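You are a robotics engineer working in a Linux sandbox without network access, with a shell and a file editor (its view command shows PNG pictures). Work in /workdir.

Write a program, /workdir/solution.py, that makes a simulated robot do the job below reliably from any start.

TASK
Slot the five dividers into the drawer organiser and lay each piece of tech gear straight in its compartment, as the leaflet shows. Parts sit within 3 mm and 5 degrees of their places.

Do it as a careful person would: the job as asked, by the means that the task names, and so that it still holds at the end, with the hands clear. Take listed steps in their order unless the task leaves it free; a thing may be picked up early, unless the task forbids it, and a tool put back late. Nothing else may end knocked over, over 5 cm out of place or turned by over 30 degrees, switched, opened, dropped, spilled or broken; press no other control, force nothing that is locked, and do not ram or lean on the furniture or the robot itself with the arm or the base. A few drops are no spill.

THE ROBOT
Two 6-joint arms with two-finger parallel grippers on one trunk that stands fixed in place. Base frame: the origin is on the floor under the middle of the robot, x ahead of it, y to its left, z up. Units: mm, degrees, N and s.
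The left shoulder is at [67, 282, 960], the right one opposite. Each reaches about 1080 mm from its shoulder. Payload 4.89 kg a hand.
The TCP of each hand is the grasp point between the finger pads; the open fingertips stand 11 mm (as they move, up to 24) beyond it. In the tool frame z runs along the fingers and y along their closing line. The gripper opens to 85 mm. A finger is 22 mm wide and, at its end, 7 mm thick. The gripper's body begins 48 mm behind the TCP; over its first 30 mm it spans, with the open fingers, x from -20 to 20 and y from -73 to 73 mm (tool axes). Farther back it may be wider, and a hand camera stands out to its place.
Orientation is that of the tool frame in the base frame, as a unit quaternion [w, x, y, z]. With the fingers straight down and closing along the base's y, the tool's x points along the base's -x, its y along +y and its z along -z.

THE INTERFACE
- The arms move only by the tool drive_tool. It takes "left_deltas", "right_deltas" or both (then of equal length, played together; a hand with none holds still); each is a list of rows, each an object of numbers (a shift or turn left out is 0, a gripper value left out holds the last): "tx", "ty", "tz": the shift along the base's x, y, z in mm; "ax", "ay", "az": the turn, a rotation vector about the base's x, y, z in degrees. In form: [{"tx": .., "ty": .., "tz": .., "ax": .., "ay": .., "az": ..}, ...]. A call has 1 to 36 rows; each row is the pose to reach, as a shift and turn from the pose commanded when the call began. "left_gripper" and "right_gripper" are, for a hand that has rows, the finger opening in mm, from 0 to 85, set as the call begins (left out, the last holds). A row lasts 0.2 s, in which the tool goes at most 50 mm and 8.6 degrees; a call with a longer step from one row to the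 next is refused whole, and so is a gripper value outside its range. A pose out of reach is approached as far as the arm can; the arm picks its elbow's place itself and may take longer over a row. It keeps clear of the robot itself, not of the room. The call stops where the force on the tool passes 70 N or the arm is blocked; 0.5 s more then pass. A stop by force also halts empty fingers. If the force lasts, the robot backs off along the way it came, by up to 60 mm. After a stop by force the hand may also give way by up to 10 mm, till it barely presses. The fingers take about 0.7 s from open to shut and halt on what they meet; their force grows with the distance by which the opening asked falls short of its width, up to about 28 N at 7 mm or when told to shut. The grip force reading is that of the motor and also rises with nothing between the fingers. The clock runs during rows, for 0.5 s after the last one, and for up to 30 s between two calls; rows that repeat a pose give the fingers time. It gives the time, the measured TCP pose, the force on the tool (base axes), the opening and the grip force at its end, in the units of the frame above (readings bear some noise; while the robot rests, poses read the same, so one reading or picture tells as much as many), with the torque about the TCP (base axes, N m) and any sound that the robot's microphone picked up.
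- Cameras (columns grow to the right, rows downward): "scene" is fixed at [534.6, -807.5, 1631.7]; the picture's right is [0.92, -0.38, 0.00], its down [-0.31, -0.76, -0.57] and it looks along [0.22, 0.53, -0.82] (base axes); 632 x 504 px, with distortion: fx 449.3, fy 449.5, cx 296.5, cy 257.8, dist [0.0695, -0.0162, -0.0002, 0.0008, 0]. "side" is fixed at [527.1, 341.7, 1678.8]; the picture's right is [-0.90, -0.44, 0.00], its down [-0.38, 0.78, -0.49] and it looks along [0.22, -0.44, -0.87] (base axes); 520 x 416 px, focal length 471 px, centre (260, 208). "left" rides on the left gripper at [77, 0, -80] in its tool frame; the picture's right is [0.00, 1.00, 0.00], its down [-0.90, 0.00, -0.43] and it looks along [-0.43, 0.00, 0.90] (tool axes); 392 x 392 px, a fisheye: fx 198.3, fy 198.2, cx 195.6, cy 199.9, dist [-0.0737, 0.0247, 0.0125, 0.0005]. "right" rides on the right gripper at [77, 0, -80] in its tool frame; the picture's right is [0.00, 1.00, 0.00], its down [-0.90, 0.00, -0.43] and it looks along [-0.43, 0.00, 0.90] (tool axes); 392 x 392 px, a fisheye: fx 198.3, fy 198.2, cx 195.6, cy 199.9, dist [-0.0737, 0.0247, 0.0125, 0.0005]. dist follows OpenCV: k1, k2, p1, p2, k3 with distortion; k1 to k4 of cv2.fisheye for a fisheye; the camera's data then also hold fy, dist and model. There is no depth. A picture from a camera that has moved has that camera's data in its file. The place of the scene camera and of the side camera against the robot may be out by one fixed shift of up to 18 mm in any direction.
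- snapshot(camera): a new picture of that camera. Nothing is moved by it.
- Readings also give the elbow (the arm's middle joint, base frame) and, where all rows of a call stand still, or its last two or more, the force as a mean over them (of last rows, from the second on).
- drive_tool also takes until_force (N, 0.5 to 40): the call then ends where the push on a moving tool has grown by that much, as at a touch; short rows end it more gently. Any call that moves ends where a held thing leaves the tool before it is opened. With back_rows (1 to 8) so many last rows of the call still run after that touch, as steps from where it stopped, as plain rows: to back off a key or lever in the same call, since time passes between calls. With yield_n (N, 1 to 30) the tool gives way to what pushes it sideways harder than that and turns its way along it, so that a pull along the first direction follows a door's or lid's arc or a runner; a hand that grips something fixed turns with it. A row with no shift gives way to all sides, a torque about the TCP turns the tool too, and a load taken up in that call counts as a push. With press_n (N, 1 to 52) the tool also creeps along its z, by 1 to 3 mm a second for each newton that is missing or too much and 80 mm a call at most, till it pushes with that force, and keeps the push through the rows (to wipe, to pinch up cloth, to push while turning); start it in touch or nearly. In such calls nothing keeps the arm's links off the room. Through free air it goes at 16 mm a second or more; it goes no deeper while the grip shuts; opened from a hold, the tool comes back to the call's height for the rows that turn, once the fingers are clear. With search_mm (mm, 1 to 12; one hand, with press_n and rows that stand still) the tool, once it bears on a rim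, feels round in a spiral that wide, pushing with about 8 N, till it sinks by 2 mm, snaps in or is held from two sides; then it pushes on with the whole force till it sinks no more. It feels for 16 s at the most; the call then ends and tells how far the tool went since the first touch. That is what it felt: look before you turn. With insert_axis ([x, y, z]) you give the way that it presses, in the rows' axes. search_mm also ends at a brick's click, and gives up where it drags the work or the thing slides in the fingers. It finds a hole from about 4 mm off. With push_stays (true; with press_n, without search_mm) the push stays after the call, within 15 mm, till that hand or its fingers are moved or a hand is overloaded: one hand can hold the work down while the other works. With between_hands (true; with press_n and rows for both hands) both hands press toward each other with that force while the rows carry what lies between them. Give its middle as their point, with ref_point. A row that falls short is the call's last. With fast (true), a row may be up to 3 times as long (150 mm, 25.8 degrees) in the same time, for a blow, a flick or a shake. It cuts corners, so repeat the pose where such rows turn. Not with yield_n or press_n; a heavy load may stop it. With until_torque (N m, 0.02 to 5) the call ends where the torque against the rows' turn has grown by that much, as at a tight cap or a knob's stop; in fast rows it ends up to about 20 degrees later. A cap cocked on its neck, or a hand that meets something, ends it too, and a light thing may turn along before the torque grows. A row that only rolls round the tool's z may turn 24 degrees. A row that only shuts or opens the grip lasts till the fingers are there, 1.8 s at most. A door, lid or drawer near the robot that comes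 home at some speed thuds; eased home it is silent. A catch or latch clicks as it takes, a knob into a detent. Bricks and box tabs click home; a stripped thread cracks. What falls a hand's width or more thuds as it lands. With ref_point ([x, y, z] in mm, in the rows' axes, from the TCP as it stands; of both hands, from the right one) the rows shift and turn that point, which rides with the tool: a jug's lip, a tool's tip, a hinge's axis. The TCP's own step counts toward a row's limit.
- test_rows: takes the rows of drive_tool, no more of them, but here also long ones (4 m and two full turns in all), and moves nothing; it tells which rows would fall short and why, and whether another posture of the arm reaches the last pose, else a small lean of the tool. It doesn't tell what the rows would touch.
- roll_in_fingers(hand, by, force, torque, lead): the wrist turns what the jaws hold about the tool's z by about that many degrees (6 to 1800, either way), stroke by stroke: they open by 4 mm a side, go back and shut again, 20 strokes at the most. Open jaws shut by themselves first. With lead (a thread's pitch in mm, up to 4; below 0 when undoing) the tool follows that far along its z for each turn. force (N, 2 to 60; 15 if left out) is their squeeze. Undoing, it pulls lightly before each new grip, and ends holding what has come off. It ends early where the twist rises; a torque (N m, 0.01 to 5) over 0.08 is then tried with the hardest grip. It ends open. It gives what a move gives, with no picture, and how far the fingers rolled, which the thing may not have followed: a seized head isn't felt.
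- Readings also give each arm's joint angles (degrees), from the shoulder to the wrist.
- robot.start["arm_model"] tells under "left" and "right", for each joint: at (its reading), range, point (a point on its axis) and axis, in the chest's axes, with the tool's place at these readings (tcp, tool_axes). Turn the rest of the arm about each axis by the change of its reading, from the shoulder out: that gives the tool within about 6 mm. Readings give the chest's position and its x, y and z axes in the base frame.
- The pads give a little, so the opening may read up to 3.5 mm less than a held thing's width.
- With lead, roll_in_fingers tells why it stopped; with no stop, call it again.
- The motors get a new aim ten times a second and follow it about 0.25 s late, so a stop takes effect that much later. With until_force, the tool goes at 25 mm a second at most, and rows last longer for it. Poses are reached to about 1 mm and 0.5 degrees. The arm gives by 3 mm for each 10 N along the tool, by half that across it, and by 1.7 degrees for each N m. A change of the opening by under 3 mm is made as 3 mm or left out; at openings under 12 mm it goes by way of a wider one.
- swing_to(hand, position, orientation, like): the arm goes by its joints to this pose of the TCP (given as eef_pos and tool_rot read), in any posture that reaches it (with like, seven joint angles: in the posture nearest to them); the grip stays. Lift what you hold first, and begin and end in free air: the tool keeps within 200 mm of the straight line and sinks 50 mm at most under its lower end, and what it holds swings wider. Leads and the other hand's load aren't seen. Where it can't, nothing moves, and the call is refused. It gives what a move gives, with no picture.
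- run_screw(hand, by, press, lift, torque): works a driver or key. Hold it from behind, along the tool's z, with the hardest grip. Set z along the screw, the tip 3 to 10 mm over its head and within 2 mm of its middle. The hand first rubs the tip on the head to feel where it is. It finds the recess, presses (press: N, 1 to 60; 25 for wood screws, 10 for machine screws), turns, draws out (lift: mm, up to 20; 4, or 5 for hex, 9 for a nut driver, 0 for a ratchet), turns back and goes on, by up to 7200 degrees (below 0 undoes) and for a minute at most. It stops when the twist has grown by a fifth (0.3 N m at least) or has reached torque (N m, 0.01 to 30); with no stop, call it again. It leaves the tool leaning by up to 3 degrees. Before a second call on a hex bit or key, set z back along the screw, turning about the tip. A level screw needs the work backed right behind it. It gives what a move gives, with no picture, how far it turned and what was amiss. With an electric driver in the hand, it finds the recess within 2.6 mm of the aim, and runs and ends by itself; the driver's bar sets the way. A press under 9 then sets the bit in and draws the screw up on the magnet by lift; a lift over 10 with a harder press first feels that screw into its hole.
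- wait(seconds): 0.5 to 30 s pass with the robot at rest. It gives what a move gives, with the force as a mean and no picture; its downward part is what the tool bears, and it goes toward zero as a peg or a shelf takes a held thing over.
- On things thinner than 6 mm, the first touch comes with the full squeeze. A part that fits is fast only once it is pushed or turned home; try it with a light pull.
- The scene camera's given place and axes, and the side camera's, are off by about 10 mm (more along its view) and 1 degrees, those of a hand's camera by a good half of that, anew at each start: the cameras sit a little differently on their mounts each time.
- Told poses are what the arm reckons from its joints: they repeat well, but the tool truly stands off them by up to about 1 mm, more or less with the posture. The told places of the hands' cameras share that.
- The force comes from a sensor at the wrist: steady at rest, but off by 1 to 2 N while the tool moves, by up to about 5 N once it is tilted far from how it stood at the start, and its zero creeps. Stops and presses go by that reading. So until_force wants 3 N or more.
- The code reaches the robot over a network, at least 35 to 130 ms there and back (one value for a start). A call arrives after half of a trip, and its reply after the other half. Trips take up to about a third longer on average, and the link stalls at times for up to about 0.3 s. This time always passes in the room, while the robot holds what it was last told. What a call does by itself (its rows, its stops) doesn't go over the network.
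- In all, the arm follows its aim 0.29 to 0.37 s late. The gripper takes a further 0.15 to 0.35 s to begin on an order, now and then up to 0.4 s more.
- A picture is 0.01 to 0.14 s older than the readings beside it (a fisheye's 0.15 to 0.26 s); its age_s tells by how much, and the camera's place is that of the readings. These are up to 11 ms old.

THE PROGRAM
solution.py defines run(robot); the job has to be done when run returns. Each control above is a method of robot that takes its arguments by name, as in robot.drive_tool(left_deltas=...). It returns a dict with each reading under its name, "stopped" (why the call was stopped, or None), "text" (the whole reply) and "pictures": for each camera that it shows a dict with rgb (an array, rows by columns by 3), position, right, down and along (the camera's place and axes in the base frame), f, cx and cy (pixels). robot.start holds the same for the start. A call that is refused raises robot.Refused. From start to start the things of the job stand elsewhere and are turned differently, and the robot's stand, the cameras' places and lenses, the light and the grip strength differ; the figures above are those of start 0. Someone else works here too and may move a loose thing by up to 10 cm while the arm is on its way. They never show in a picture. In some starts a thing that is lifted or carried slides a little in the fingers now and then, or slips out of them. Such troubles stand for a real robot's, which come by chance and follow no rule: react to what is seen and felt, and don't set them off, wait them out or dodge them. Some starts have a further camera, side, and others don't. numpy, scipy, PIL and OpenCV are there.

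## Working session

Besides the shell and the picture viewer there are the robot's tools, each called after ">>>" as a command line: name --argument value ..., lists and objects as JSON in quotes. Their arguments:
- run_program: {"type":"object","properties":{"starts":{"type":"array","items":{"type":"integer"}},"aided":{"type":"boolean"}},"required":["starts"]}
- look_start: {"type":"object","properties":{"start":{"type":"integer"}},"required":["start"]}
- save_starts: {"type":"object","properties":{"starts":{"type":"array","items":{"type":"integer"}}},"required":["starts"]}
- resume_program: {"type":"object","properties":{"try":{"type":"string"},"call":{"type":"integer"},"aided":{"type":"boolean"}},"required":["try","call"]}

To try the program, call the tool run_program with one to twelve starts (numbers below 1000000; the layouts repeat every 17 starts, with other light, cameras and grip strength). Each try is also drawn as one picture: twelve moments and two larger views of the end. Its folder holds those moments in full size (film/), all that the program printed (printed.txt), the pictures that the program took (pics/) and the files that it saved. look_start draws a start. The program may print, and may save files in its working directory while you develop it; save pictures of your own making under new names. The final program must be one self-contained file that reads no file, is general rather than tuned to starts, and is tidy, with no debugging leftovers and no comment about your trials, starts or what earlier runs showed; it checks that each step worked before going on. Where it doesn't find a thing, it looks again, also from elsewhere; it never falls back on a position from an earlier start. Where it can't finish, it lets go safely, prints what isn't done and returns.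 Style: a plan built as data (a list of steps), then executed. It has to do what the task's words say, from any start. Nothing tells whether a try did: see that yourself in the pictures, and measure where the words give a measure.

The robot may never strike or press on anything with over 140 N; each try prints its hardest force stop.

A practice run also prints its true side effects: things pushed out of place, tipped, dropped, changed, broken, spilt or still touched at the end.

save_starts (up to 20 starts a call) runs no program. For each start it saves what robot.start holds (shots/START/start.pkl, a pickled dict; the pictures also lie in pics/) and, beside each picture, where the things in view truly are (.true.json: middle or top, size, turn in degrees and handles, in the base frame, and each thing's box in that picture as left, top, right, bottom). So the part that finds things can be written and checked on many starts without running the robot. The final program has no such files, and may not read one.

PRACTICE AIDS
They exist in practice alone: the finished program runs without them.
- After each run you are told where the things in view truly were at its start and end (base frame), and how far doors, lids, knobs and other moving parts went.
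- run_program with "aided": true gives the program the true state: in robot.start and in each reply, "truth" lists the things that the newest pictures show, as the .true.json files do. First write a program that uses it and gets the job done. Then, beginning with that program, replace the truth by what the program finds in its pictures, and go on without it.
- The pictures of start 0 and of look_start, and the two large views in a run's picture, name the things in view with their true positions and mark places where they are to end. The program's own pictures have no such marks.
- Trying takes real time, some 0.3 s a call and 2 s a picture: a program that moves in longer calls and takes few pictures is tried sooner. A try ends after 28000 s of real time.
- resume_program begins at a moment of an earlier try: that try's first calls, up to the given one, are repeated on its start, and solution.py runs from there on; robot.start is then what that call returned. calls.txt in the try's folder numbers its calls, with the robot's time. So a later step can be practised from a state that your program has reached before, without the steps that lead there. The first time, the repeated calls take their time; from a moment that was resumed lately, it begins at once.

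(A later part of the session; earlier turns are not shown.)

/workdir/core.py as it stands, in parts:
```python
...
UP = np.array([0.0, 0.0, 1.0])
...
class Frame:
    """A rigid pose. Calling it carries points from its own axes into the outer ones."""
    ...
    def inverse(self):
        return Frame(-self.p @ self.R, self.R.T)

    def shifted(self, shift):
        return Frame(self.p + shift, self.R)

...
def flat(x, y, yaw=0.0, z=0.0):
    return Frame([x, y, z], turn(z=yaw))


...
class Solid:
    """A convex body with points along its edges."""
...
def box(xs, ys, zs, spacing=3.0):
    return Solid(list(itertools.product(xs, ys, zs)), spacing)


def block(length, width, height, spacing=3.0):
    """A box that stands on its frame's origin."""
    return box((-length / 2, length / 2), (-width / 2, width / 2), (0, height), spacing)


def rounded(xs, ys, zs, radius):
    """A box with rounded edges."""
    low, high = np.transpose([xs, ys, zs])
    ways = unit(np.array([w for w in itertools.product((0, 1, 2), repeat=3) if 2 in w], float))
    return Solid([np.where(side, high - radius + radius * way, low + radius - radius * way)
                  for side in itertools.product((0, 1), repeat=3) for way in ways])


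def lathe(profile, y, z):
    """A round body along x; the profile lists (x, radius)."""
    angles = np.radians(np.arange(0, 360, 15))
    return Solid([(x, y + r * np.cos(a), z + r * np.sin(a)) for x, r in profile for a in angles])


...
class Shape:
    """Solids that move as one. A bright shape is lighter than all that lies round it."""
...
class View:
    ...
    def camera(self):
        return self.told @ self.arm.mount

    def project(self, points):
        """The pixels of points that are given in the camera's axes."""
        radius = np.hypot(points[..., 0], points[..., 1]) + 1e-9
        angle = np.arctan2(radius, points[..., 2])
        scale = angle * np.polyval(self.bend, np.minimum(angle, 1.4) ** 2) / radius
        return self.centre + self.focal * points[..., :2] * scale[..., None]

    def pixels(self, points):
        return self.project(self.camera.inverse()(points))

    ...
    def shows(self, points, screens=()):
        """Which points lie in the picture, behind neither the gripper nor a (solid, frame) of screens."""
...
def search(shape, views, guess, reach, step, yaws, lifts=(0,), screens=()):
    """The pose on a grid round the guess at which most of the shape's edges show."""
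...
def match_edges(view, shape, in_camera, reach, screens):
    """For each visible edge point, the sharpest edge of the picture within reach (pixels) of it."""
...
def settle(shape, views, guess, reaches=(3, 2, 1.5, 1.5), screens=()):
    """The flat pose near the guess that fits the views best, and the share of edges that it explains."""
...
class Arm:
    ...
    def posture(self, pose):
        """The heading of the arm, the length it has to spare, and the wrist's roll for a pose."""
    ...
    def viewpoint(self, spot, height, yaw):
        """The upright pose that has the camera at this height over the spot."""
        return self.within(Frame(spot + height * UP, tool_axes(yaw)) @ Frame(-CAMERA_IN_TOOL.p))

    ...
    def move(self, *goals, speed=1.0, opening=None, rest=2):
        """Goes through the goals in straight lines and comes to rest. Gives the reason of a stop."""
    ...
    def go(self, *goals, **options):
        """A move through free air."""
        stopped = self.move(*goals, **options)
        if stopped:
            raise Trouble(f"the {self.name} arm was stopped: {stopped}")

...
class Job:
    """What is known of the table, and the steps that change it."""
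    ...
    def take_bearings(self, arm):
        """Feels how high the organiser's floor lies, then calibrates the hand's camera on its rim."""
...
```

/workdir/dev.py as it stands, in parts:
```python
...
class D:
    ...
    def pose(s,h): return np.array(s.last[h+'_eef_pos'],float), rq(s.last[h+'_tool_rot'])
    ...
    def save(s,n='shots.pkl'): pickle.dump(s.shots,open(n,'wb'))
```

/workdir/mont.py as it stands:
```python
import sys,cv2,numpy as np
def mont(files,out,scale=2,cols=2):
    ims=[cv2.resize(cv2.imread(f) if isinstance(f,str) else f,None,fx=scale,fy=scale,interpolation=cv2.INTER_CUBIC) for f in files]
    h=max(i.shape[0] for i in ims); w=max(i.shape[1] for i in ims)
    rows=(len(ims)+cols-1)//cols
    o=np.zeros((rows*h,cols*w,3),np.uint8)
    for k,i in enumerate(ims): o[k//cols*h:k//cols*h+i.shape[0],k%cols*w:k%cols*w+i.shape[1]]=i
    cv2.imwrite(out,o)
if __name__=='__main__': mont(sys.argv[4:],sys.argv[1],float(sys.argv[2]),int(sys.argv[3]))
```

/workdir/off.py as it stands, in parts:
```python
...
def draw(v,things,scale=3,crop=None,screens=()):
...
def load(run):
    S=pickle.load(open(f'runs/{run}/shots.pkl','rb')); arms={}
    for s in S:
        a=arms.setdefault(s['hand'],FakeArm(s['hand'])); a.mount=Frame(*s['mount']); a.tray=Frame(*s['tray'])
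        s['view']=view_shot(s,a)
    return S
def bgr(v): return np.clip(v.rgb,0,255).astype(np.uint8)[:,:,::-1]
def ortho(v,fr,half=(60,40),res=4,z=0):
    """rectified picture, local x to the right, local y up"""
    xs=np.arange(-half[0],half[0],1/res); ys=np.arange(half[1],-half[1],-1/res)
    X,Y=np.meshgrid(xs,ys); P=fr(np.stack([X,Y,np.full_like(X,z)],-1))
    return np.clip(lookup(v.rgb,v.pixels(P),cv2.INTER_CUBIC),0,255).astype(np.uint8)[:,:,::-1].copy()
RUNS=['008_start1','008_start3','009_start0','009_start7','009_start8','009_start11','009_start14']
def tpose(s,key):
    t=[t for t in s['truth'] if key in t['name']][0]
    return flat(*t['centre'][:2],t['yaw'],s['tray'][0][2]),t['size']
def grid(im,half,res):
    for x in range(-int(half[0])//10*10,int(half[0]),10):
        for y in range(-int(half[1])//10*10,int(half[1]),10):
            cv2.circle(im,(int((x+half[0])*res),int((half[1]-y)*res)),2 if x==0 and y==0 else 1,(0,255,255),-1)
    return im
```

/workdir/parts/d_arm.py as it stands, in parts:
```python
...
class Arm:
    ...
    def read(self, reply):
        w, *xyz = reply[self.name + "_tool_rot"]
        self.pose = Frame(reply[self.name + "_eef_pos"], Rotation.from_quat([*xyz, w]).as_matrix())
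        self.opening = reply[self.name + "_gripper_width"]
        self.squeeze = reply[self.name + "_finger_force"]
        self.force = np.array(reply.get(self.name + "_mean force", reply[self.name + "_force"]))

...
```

View /workdir/v/a.png

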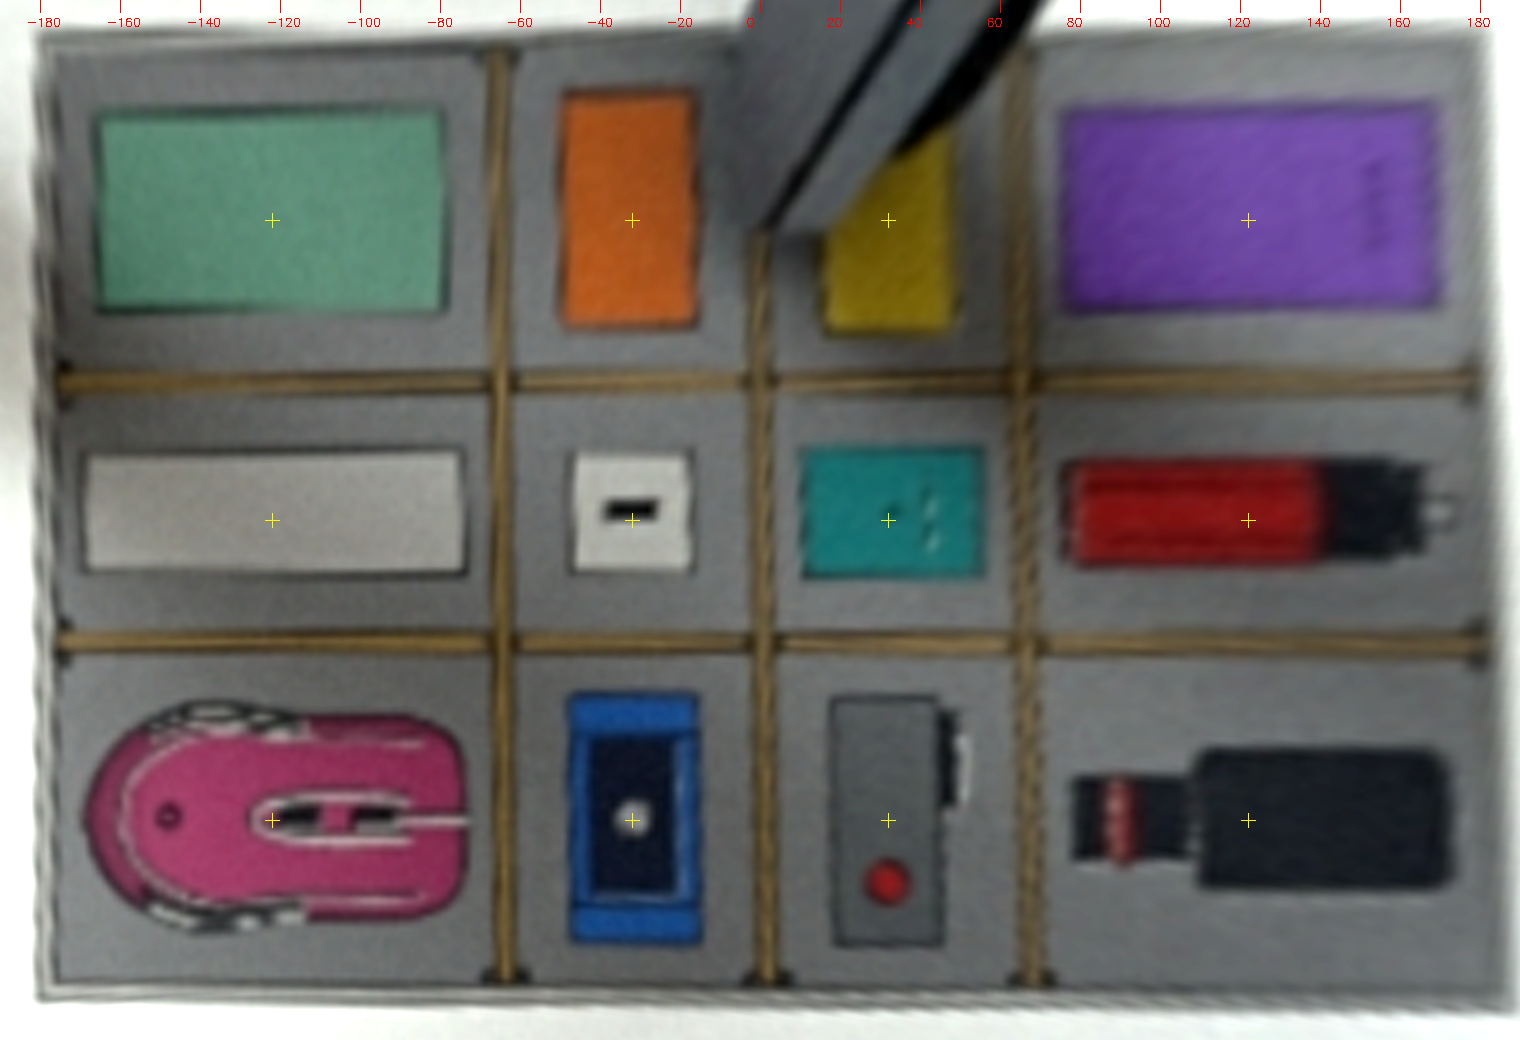

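```bash
cd /workdir; cat > t3.py <<'E'
from off import *
S=load('008_start3')
a=np.radians(35)
F=Frame([997,-215,740],np.array([[0,-1,0],[np.sin(a),0,np.cos(a)],[-np.cos(a),0,np.sin(a)]]).T)
ims=[grid(ortho(s['view'],F@Frame([0,100,0]),(230,120),2),(230,120),2) for s in S if s['tag']=='rack'][1:]
mont(ims,'v/a.png',1,1)
E
python3 t3.py
```

```text
(no output)
```

View /workdir/v/a.png

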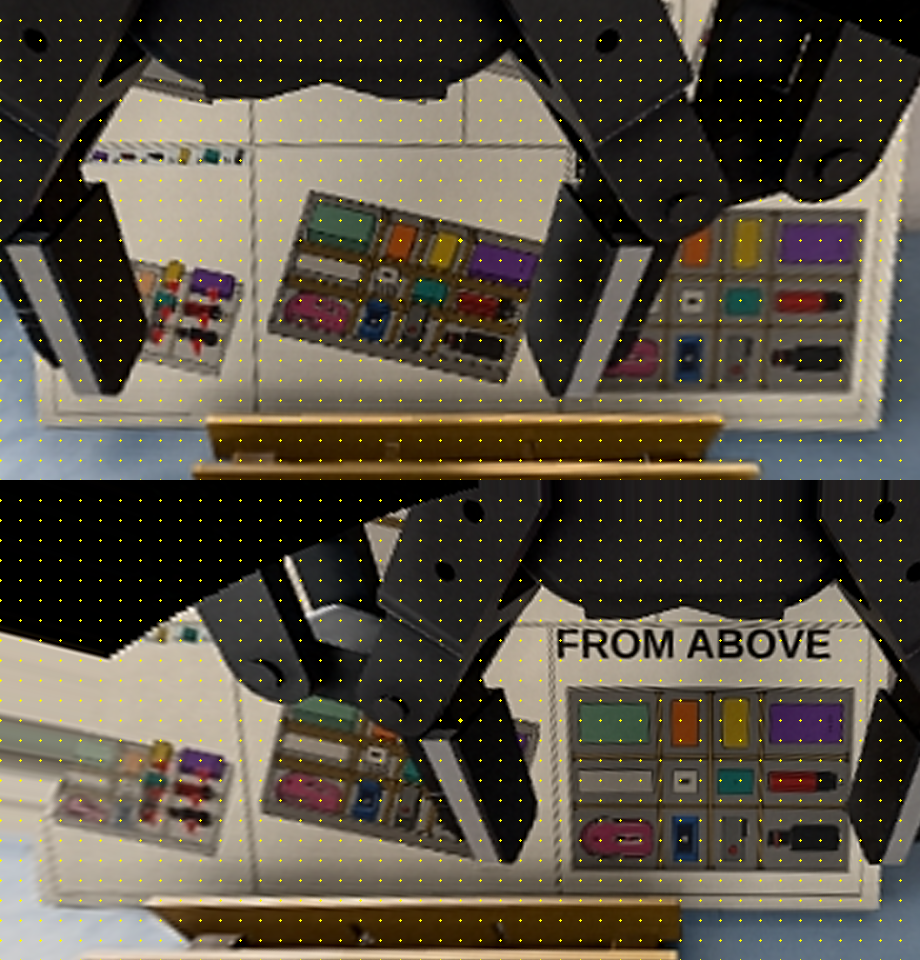

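```bash
cd /workdir; cp collect.py collect1.py; cat > collect.py <<'E'
from core import *
import pickle
def run(robot):
    J=Job(robot); shots=[]; truth=robot.start['truth']
    def look(a,tag):
        r=robot.snapshot(camera=a.name)
        shots.append(dict(hand=a.name,tag=tag,pic=r['pictures'][a.name],p=a.pose.p,R=a.pose.R,w=a.opening,truth=truth,mount=(a.mount.p,a.mount.R),tray=(a.tray.p,a.tray.R)))
        pickle.dump(shots,open('shots.pkl','wb'))
    a=J.right; J.take_bearings(a)
    A=np.radians(35); n=np.array([np.cos(A),0,-np.sin(A)]); sl=np.array([np.sin(A),0,np.cos(A)]); Y=np.array([0,1.,0])
    first=True
    for tilt,d,y,s in [(20,85,-362,85),(20,85,-345,85),(20,85,-310,85),(20,85,-270,85),(10,100,-350,85),(10,100,-300,85)]:
        t=np.radians(tilt); z=np.cos(t)*n-np.sin(t)*Y; x=np.sin(t)*n+np.cos(t)*Y
        R=np.array([x,np.cross(z,x),z]).T
        cam=np.array([997,y,740])+s*sl-d*n
        f=Frame(cam-R@[77,0,-80],R)
        if first: a.go(f.shifted(-70*n+40*UP),opening=70); first=False
        print(a.posture(f),a.move(f)); look(a,'leaf')
    a.go(f.shifted(-70*n+60*UP))
    # teal case from several sides
    for x,y,h,yaw in [(757,-680,200,0),(720,-640,200,0),(757,-600,190,-90)]:
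        a.go(a.viewpoint(np.array([x,y,740.]),h+25,yaw)); look(a,'teal')
E
```

```text
(no output)
```

>>> run_program --starts '[3]' --aided true

```text
start 3: the program ran to its end; ended at 66 s after 41 calls; force stops 0; side effects: none; picture: runs/010_start3/film.png
truly, at the start (base frame, mm): drawer organiser middle [740.0, -216.0, 757.0], turned -88.0 degrees; long divider middle [890.0, -210.0, 758.0], turned -90.0 degrees; long divider middle [914.0, -210.0, 758.0], turned -90.0 degrees; short divider middle [938.0, -210.0, 758.0], turned -90.0 degrees; short divider middle [962.0, -210.0, 758.0], turned -90.0 degrees; short divider middle [986.0, -210.0, 758.0], turned -90.0 degrees; pink travel mouse middle [646.0, -525.0, 755.0], turned -29.0 degrees; green clip microphone carton middle [790.0, 80.0, 757.0], turned -95.0 degrees; purple power bank middle [897.0, 39.0, 752.0], turned -170.0 degrees; mini shotgun microphone middle [748.0, -574.0, 757.0], turned 106.0 degrees; white watch strap carton middle [849.0, 233.0, 752.0], turned 17.0 degrees; folded red tripod middle [863.0, -566.0, 753.0], turned -136.0 degrees; blue phone clamp middle [880.0, 133.0, 756.0], turned -29.0 degrees; orange battery case middle [963.0, -517.0, 750.0], turned 125.0 degrees; grey action camera middle [808.0, -467.0, 761.0], turned -100.0 degrees; yellow card safe middle [690.0, 93.0, 750.0], turned 160.0 degrees
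truly, at the end (base frame, mm): drawer organiser middle [740.0, -216.0, 757.0], turned -88.0 degrees; long divider middle [890.0, -210.0, 758.0], turned -90.0 degrees; long divider middle [914.0, -210.0, 758.0], turned -90.0 degrees; short divider middle [938.0, -210.0, 758.0], turned -90.0 degrees; short divider middle [962.0, -210.0, 758.0], turned -90.0 degrees; short divider middle [986.0, -210.0, 758.0], turned -90.0 degrees; pink travel mouse middle [646.0, -525.0, 755.0], turned -29.0 degrees; green clip microphone carton middle [790.0, 80.0, 757.0], turned -95.0 degrees; purple power bank middle [897.0, 39.0, 752.0], turned -170.0 degrees; mini shotgun microphone middle [748.0, -574.0, 757.0], turned 106.0 degrees; white watch strap carton middle [849.0, 233.0, 752.0], turned 17.0 degrees; folded red tripod middle [863.0, -566.0, 753.0], turned -136.0 degrees; blue phone clamp middle [880.0, 133.0, 756.0], turned -29.0 degrees; orange battery case middle [963.0, -517.0, 750.0], turned 125.0 degrees; grey action camera middle [808.0, -467.0, 761.0], turned -100.0 degrees; yellow card safe middle [690.0, 93.0, 750.0], turned 160.0 degrees
right [-2.96 -3.24 10.82] [-0.73  0.06  0.29] [ 740.31 -216.92  739.5 ] 1.6 0.9954394695137428
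(np.float64(-6.941414588197787), np.float64(108.73884838357776), np.float64(85.89835615437599)) None
(np.float64(-5.667026968884773), np.float64(107.92377589471937), np.float64(86.6331991368091)) None
(np.float64(-3.0427067498799483), np.float64(105.13857802153893), np.float64(88.17064604924326)) None
(np.float64(-0.05423520429916543), np.float64(100.15485339921588), np.float64(89.96690485432362)) None
(np.float64(-8.430801966669677), np.float64(118.87184710830672), np.float64(85.16909070268377)) None
(np.float64(-4.646156733121228), np.float64(115.99891975427727), np.float64(87.3214341995242)) None
```

```bash
cd /workdir; cat > t3.py <<'E'
from off import *
S=load('010_start3')
a=np.radians(35)
F=Frame([997,-215,740],np.array([[0,-1,0],[np.sin(a),0,np.cos(a)],[-np.cos(a),0,np.sin(a)]]).T)
ims=[ortho(S[i]['view'],F@Frame([127,66,0]),(76,50),10) for i in (1,5)]
ims=[np.clip(i*1.3,0,255).astype(np.uint8) for i in ims]
np.save('v/leaf.npy',np.array([ortho(S[i]['view'],F@Frame([127,66,0]),(76,50),10) for i in range(6)]))
mont(ims[:1],'v/a.png',1,1)
E
python3 t3.py
```

```text
(no output)
```

View /workdir/v/a.png

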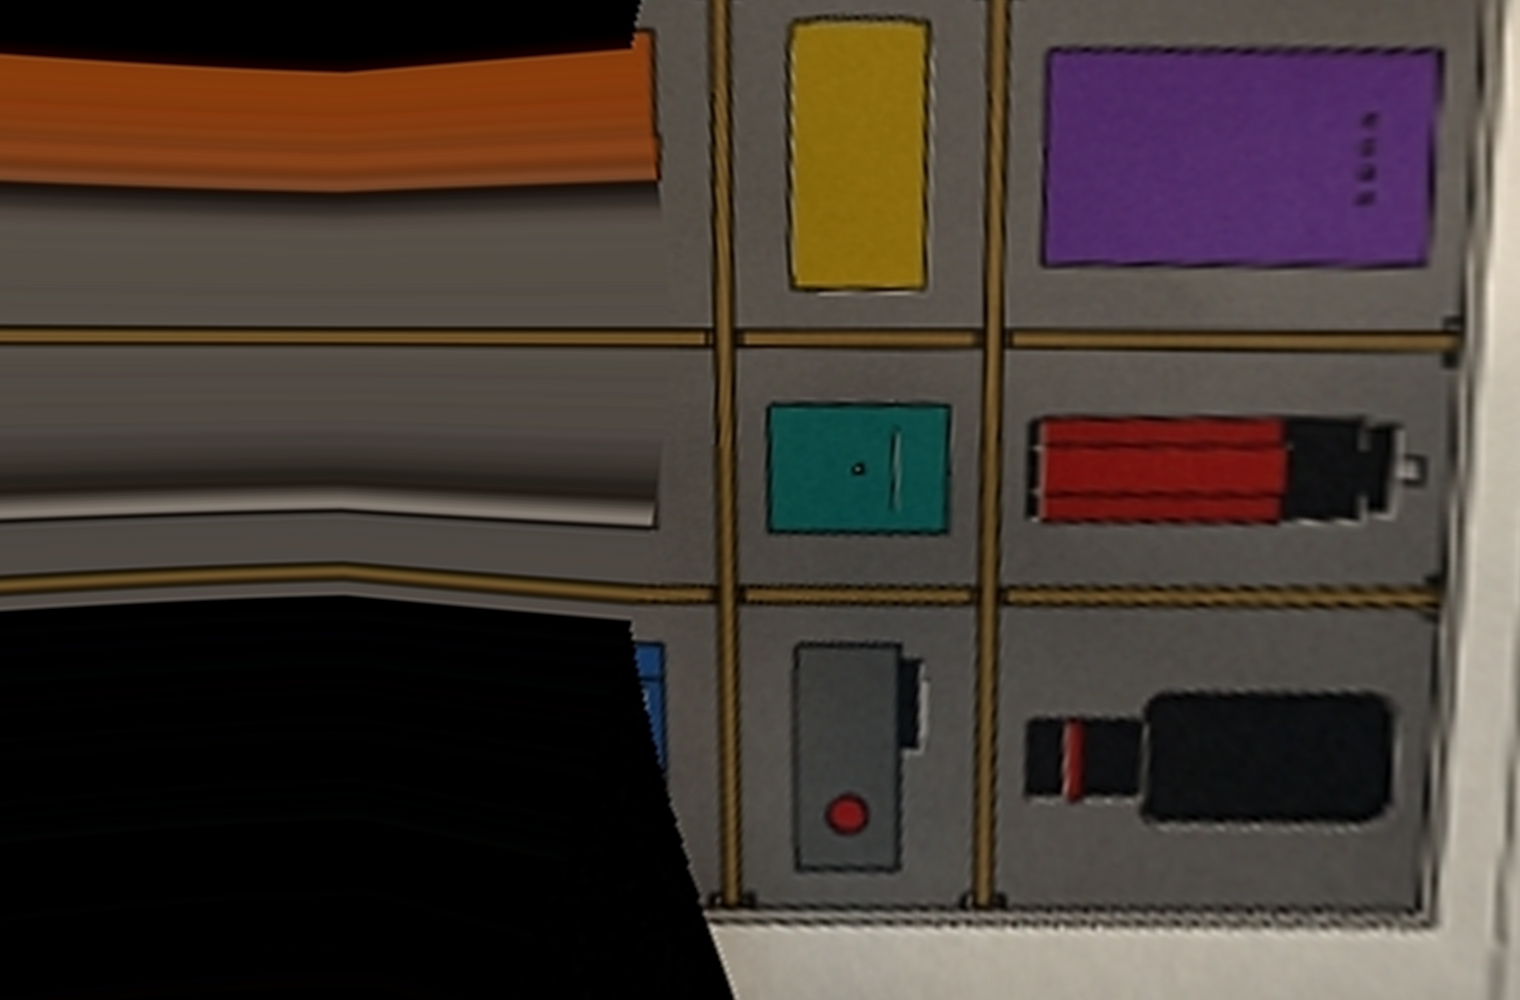

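```bash
cd /workdir; cp collect1.py collect.py
cat > t3.py <<'E'
from off import *
D={r:load(r) for r in RUNS+['010_start3']}
def crop(v,p,r,size=300):
    c=v.pixels(np.array(p,float)); k=r*198/np.linalg.norm(v.camera.p-p)
    M=np.array([[2*k/size,0,c[0]-k],[0,2*k/size,c[1]-k]])
    return cv2.warpAffine(bgr(v),M,(size,size),flags=cv2.INTER_CUBIC|cv2.WARP_INVERSE_MAP)
ims=[]
def sides(key,r_,n=5,P=None,runs=D):
    c=[]
    for r in runs:
        for s in D[r]:
            if P is None:
                if r=='008_start1' and key=='green': continue
                f,sz=tpose(s,key); p=f([0,0,sz[2]/2])
            else: p=np.array(P,float); f=Frame(p)
            v=s['view']; e=f.inverse()(v.camera.p); d=np.linalg.norm(e)
            if v.shows(p+np.array([[40,0,0],[-40,0,0],[0,40,0],[0,-40,0]])).all() and d<330:
                c.append((np.hypot(e[0]*(0.3 if P is None else 1),e[1])/d-d/900,r,v,p,e))
    c.sort(key=lambda t:-t[0])
    for _,r,v,p,e in c[:n]: ims.append(crop(v,p,r_)); print(key,r,e.round())
sides('mouse',60); sides('clamp',45); sides('camera',45)
sides('teal',40,5,[757,-680,752],['008_start3','010_start3'])
sides('charger',40,5,[680,200,752],['008_start3'])
mont(ims,'v/a.png',1,5)
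E
python3 t3.py
```

```text
mouse 009_start11 [ -43. -242.  219.]
mouse 009_start11 [ -20. -230.  219.]
mouse 009_start0 [  -6. -231.  222.]
mouse 009_start0 [ -17. -218.  222.]
mouse 008_start1 [  93. -168.  192.]
clamp 009_start7 [  93. -213.  175.]
clamp 009_start11 [  14. -164.  185.]
clamp 009_start11 [ -25. -158.  185.]
clamp 008_start1 [  64. -154.  182.]
clamp 008_start1 [  79. -161.  182.]
camera 009_start7 [  86. -251.  196.]
camera 008_start3 [  98. -145.  169.]
camera 008_start1 [  35. -147.  191.]
camera 009_start11 [ -3. 104. 174.]
camera 009_start11 [  4. 102. 174.]
teal 008_start3 [-125.  153.  156.]
teal 008_start3 [-23. 103. 156.]
teal 010_start3 [ -3.  78. 192.]
teal 008_start3 [ 54. 132. 266.]
teal 008_start3 [-11. 131. 266.]
charger 008_start3 [174.  45. 165.]
charger 008_start3 [  -1. -102.  164.]
charger 008_start3 [116. -81. 274.]
charger 008_start3 [ 49. -83. 275.]
```

View /workdir/v/a.png

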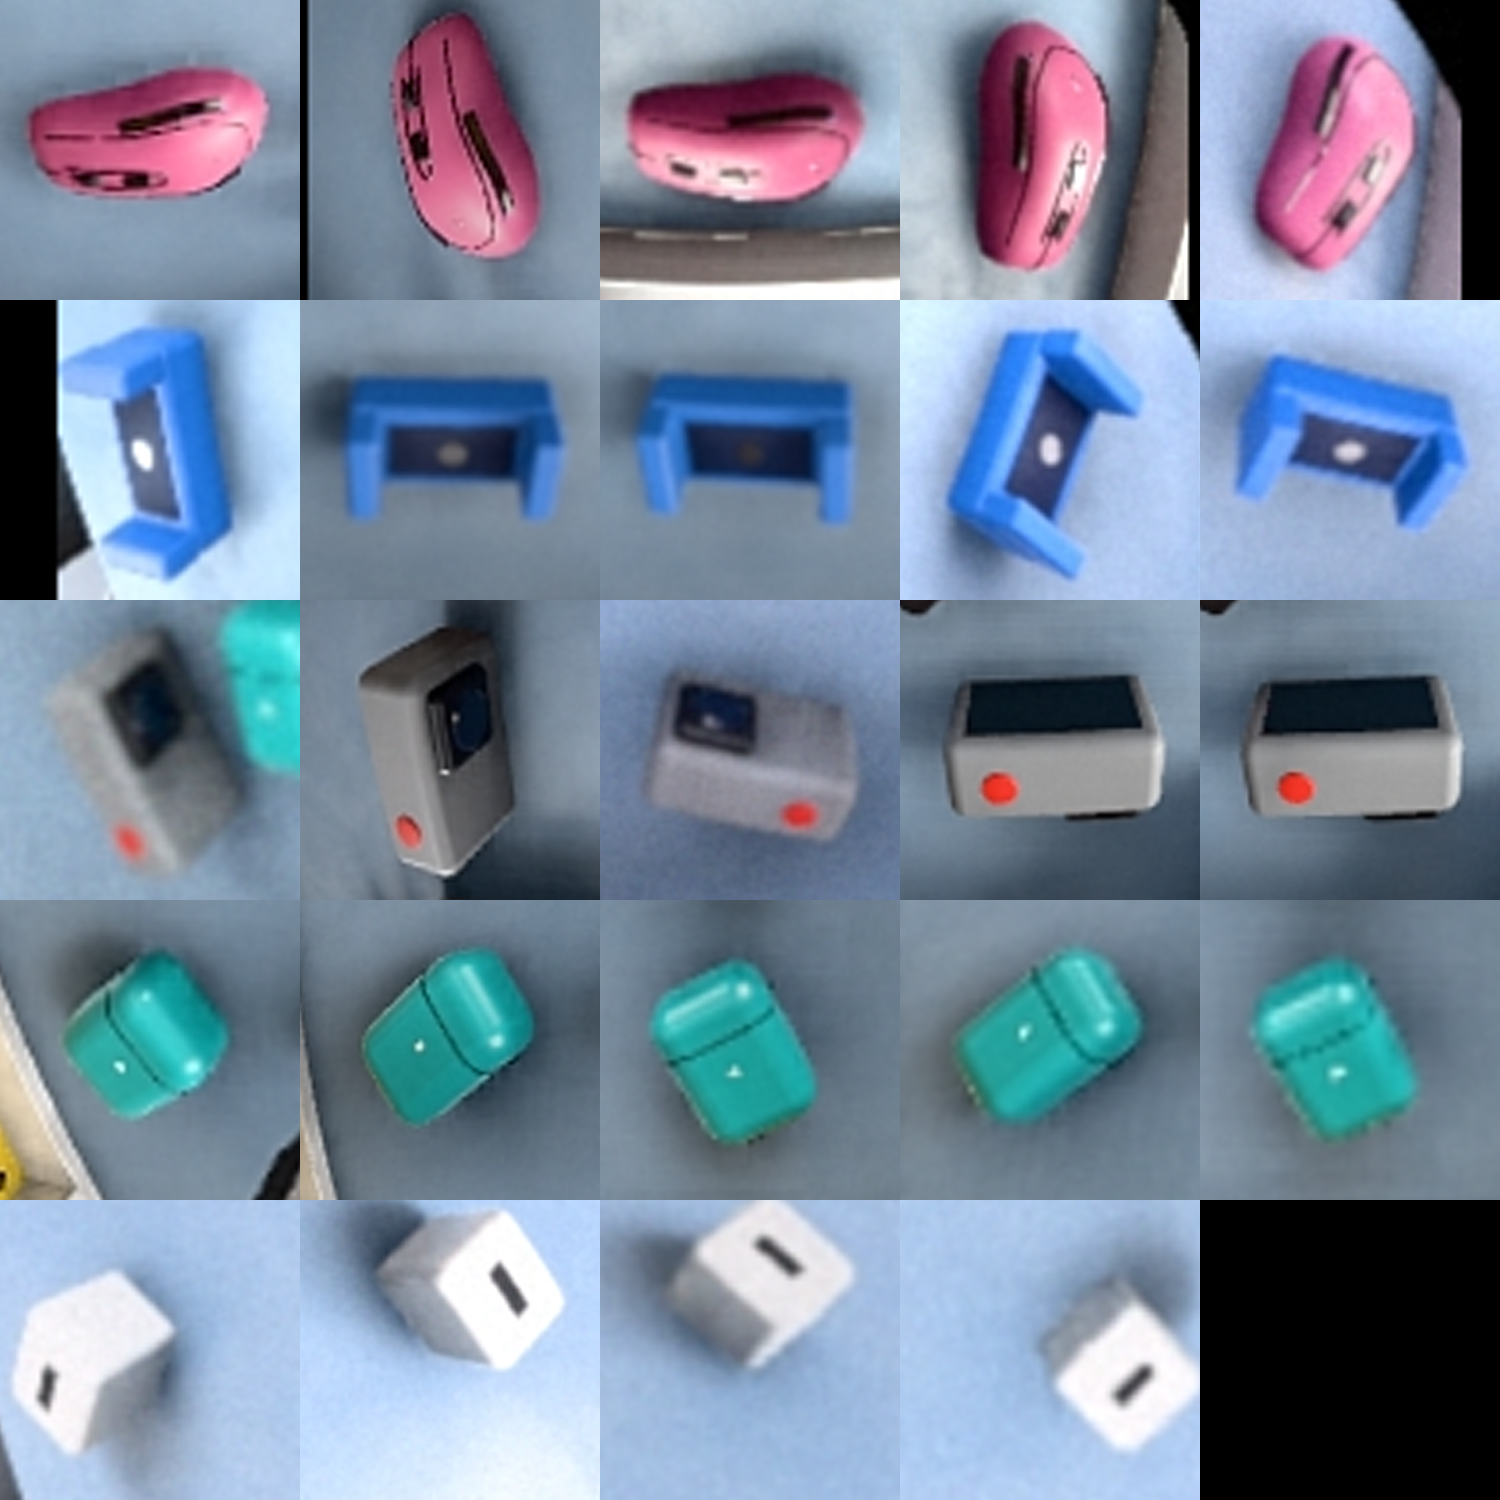

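```bash
cd /workdir; cat > fitdim.py <<'E'
from off import *
import sys
D={r:load(r) for r in RUNS}
def loft(st):
    return Solid([(x,s*w*a,h*b) for x,w,h in st for s in (-1,1) for a,b in ((0.85,0),(1,0.3),(0.95,0.6),(0.7,0.87),(0.3,1))])
XS=(-47.5,-43,-34,-18,5,30,43,47.5)
M={
 'mouse':(lambda *p:Shape([loft(zip(XS,p[:8],p[8:16]))]),[4,13,22,27,25.5,24.5,21,14, 10,18,27,31,29,23,18,13]),
 'shotgun':(lambda a,b,c,d,e,f,g:Shape([lathe([(a,b),(c,b)],0,17.5),lathe([(c,d-2),(c+2,d),(e-f,d),(e-f*0.3,d-f*0.3),(e,d-f)],0,17.5)]),[-47,10.5,-17,17.5,47,9,0]),
 'tripod':(lambda a,b,c,d,e,f,g,h,i:Shape([rounded((-46,a),(-b,b),(0,c),3),rounded((-46,a),(-d,d),(c-4,e),3),rounded((a,f),(-g,g),(0,26),2),lathe([(f,h),(i,h)],0,13)]),[17,13,13,6,25,35,13,10.5,45.5]),
 'camera':(lambda a,b,c,r,d,e,f,g,h:Shape([rounded((-30,30),(a,b),(0,c),r),box((d,e),(h,a),(f,g))]),[-10,16,42,4,3,25,16,38,-16]),
 'orange':(lambda a,b,c,r:Shape([rounded((-a,a),(-b,b),(0,c),r)]),[29,16.5,20,3]),
 'green':(lambda a,b,c:Shape([block(2*a,2*b,c)]),[44,25,34]),
 'white':(lambda a,b,c:Shape([block(2*a,2*b,c)]),[48,15,24]),
 'purple':(lambda a,b,c,r:Shape([rounded((-a,a),(-b,b),(0,c),r)]),[46,25,24,5]),
 'yellow':(lambda a,b,c,r:Shape([rounded((-a,a),(-b,b),(0,c),r)]),[31,16,21,6]),
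 'clamp':(lambda a,b,c,d,e:Shape([box((-a,a),(-b,b),(0,d)),box((-a,-e),(-b,b),(d,c)),box((e,a),(-b,b),(d,c))]),[30,16,33,12,22]),
 'teal':(lambda a,b,c,r:Shape([rounded((-a,a),(-b,b),(0,c),r)]),[22,16,23,9]),
 'charger':(lambda a,b,c,r:Shape([rounded((-a,a),(-b,b),(0,c),r)]),[15,15,34,2.5]),
}
def sets(key,shape):
    out=[]
    for r,S in D.items():
        if key in('teal','charger'):
            if r!='008_start3': continue
            hand='right' if key=='teal' else 'left'
            V=[s['view'] for s in S if s['hand']==hand]; g=flat(*({'teal':(757,-680),'charger':(668,205)}[key]),0,V[0].arm.tray.p[2])
            V=[v for v in V if v.shows(g([[0,0,15]]))[0] and np.linalg.norm(v.camera.p-g.p)<330]
            if key=='teal': V+=[s['view'] for s in load('010_start3') if s['tag']=='teal']
            f=search(shape,V,g,30,2,range(0,180,5)); print(f.p,f.yaw,len(V))
        else:
            if r=='008_start1' and key=='green': continue
            hand=[s['hand'] for s in S if key in s['tag']][0]
            Ss=[s for s in S if s['hand']==hand]; f,_=tpose(Ss[0],key)
            V=[s['view'] for s in Ss]; V=[v for v in V if v.shows(f([[0,0,15]]))[0] and np.linalg.norm(v.camera.p-f.p)<290][:8]
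        out.append([V,f,f])
    return out
def quality(shape,SS):
    tot=n=0
    for V,f,_ in SS:
        for v in V:
            ic=v.camera.inverse()@f
            pts,found,nor,ln,tr=match_edges(v,shape,ic,2,())
            d=((v.project(ic(pts))-found)*nor).sum(1)
            tot+=(ln*tr*np.exp(-(d/0.8)**2)).sum(); n+=(ln*tr).sum()
    return tot/n
for key in sys.argv[1:]:
    fn,p=M[key]; p=np.array(p,float); SS=sets(key,fn(*p))
    for it,st in enumerate((1.5,1,0.5,0.5)):
        for s in SS: s[1]=settle(fn(*p),s[0],s[1])[0]
        q=quality(fn(*p),SS)
        if it==0: q0=q
        for i in range(len(p)):
            for d in (st,-st):
                p2=p.copy(); p2[i]+=d
                try: q2=quality(fn(*p2),SS)
                except Exception: continue
                if q2>q+0.001: p,q=p2,q2; break
    off=np.array([[*(s[2].inverse()@s[1]).p[:2],(s[2].inverse()@s[1]).yaw] for s in SS])
    print(key,p.tolist(),round(q0,2),round(q,2),'off',off.mean(0).round(1),off.std(0).round(1),flush=True)
E
(python3 fitdim.py mouse teal charger orange green > v/f1.txt 2>&1 &  python3 fitdim.py shotgun tripod camera white purple yellow clamp > v/f2.txt 2>&1; wait); cat v/f1.txt v/f2.txt
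```

```text
mouse [1.0, 13.0, 22.0, 26.5, 25.0, 24.5, 22.0, 13.0, 7.5, 15.5, 29.5, 30.5, 29.0, 23.0, 15.5, 9.5] 0.5 0.59 off [-0.2 -0.4  0.4] [0.5 0.7 1.3]
[ 753.  -680.   739.3] 119.99999999999999 8
teal [22.0, 16.0, 25.5, 8.5] 0.68 0.79 off [-0.5  0.5 -2.5] [0. 0. 0.]
[662.  201.  740.2] 45.0 5
charger [15.0, 15.0, 35.5, 3.5] 0.67 0.78 off [ 0.1 -0.5  2.6] [0. 0. 0.]
orange [29.0, 16.5, 20.5, 3.0] 0.83 0.84 off [-0.3  0.1 -0. ] [0.8 0.4 0.3]
green [44.0, 25.0, 34.0] 0.82 0.82 off [-0.3  0.2  0. ] [0.6 1.2 0.3]
shotgun [-47.0, 10.0, -17.0, 17.5, 47.0, 9.0, 0.0] 0.77 0.8 off [ 0.4  0.4 -0.2] [0.7 0.6 0.4]
tripod [17.5, 13.0, 10.0, 6.0, 25.0, 35.0, 12.5, 10.5, 48.5] 0.63 0.75 off [-0.   0.3 -0.1] [0.5 0.7 0.4]
camera [-10.0, 16.0, 42.5, 5.5, 6.5, 28.5, 18.0, 38.5, -16.0] 0.6 0.72 off [ 0.2 -0.7  0.3] [0.5 0.8 0.4]
white [48.0, 15.0, 24.0] 0.79 0.79 off [-0.1 -0.2  0.2] [1.3 0.5 0.2]
purple [45.0, 25.0, 23.0, 5.5] 0.58 0.69 off [-0.2 -0.2 -0. ] [0.6 0.7 0.3]
yellow [31.0, 16.0, 21.0, 6.0] 0.78 0.78 off [-0.3 -0.6 -0. ] [1.  0.4 0.2]
clamp [29.0, 15.5, 33.0, 12.5, 21.5] 0.51 0.6 off [0.4 0.4 0.1] [0.8 0.8 0.5]
```

```bash
cd /workdir; python3 - <<'E'
s=open('fitdim.py').read()
s=s.replace("for key in sys.argv[1:]:","""def loft2(st,sec): return Solid([(x,s*w*a,h*b) for x,w,h in st for s in (-1,1) for a,b in sec])
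def mouse(*p):
    sec=((p[18],0),(1,p[19]),(p[20],0.6),(p[21],0.87),(0.3,1))
    return Shape([loft2(zip((-47.5,-44,-36,-22,-6),p[:5],p[5:10]),sec),loft2(zip((-6,15,36,44,47.5),(p[10],p[10],p[11],p[12],p[13]),(p[9],*p[14:18])),sec),
                  Solid([(x,s*w,z) for x,w in ((-31,p[22]),(-19,p[23]),(7,p[24])) for s in (-1,1) for z in (p[25],p[26])])])
M['mouse']=(lambda *p:mouse(*p[:18],*(np.array(p[18:22])/20),*p[22:]),[2,12,20,25.5,25, 8,15,26,30.5,30.5, 24,24,21,13, 27,21,15.5,10, 17,6,19,14, 23,27,25,12,17])
for key in sys.argv[1:]:""")
s+="""
    ims=[draw(v,[(fn(*p),s[1])],4,(s[1]([0,0,12]),62)) for s in SS[1:3] for v in sorted(s[0],key=lambda v:np.linalg.norm(v.camera.p-s[1].p))[0:6:2]]
    mont(ims,f'v/{key}.png',0.6,6)
"""
open('fitdim.py','w').write(s)
E
(python3 fitdim.py mouse > v/f1.txt 2>&1 &  python3 fitdim.py tripod camera purple clamp > v/f2.txt 2>&1; wait); cat v/f1.txt; python3 mont.py v/a.png 1 1 v/mouse.png v/tripod.png v/camera.png v/purple.png v/clamp.png
```

```text
mouse [0.5, 12.0, 19.5, 23.0, 25.0, 6.5, 13.0, 27.5, 30.5, 32.0, 25.5, 24.5, 20.0, 13.0, 24.0, 19.5, 15.5, 10.0, 19.5, 4.5, 19.0, 14.0, 23.0, 28.5, 25.0, 12.0, 16.0] 0.53 0.7 off [-0.4  0.  -0.4] [0.4 0.7 0.3]
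```

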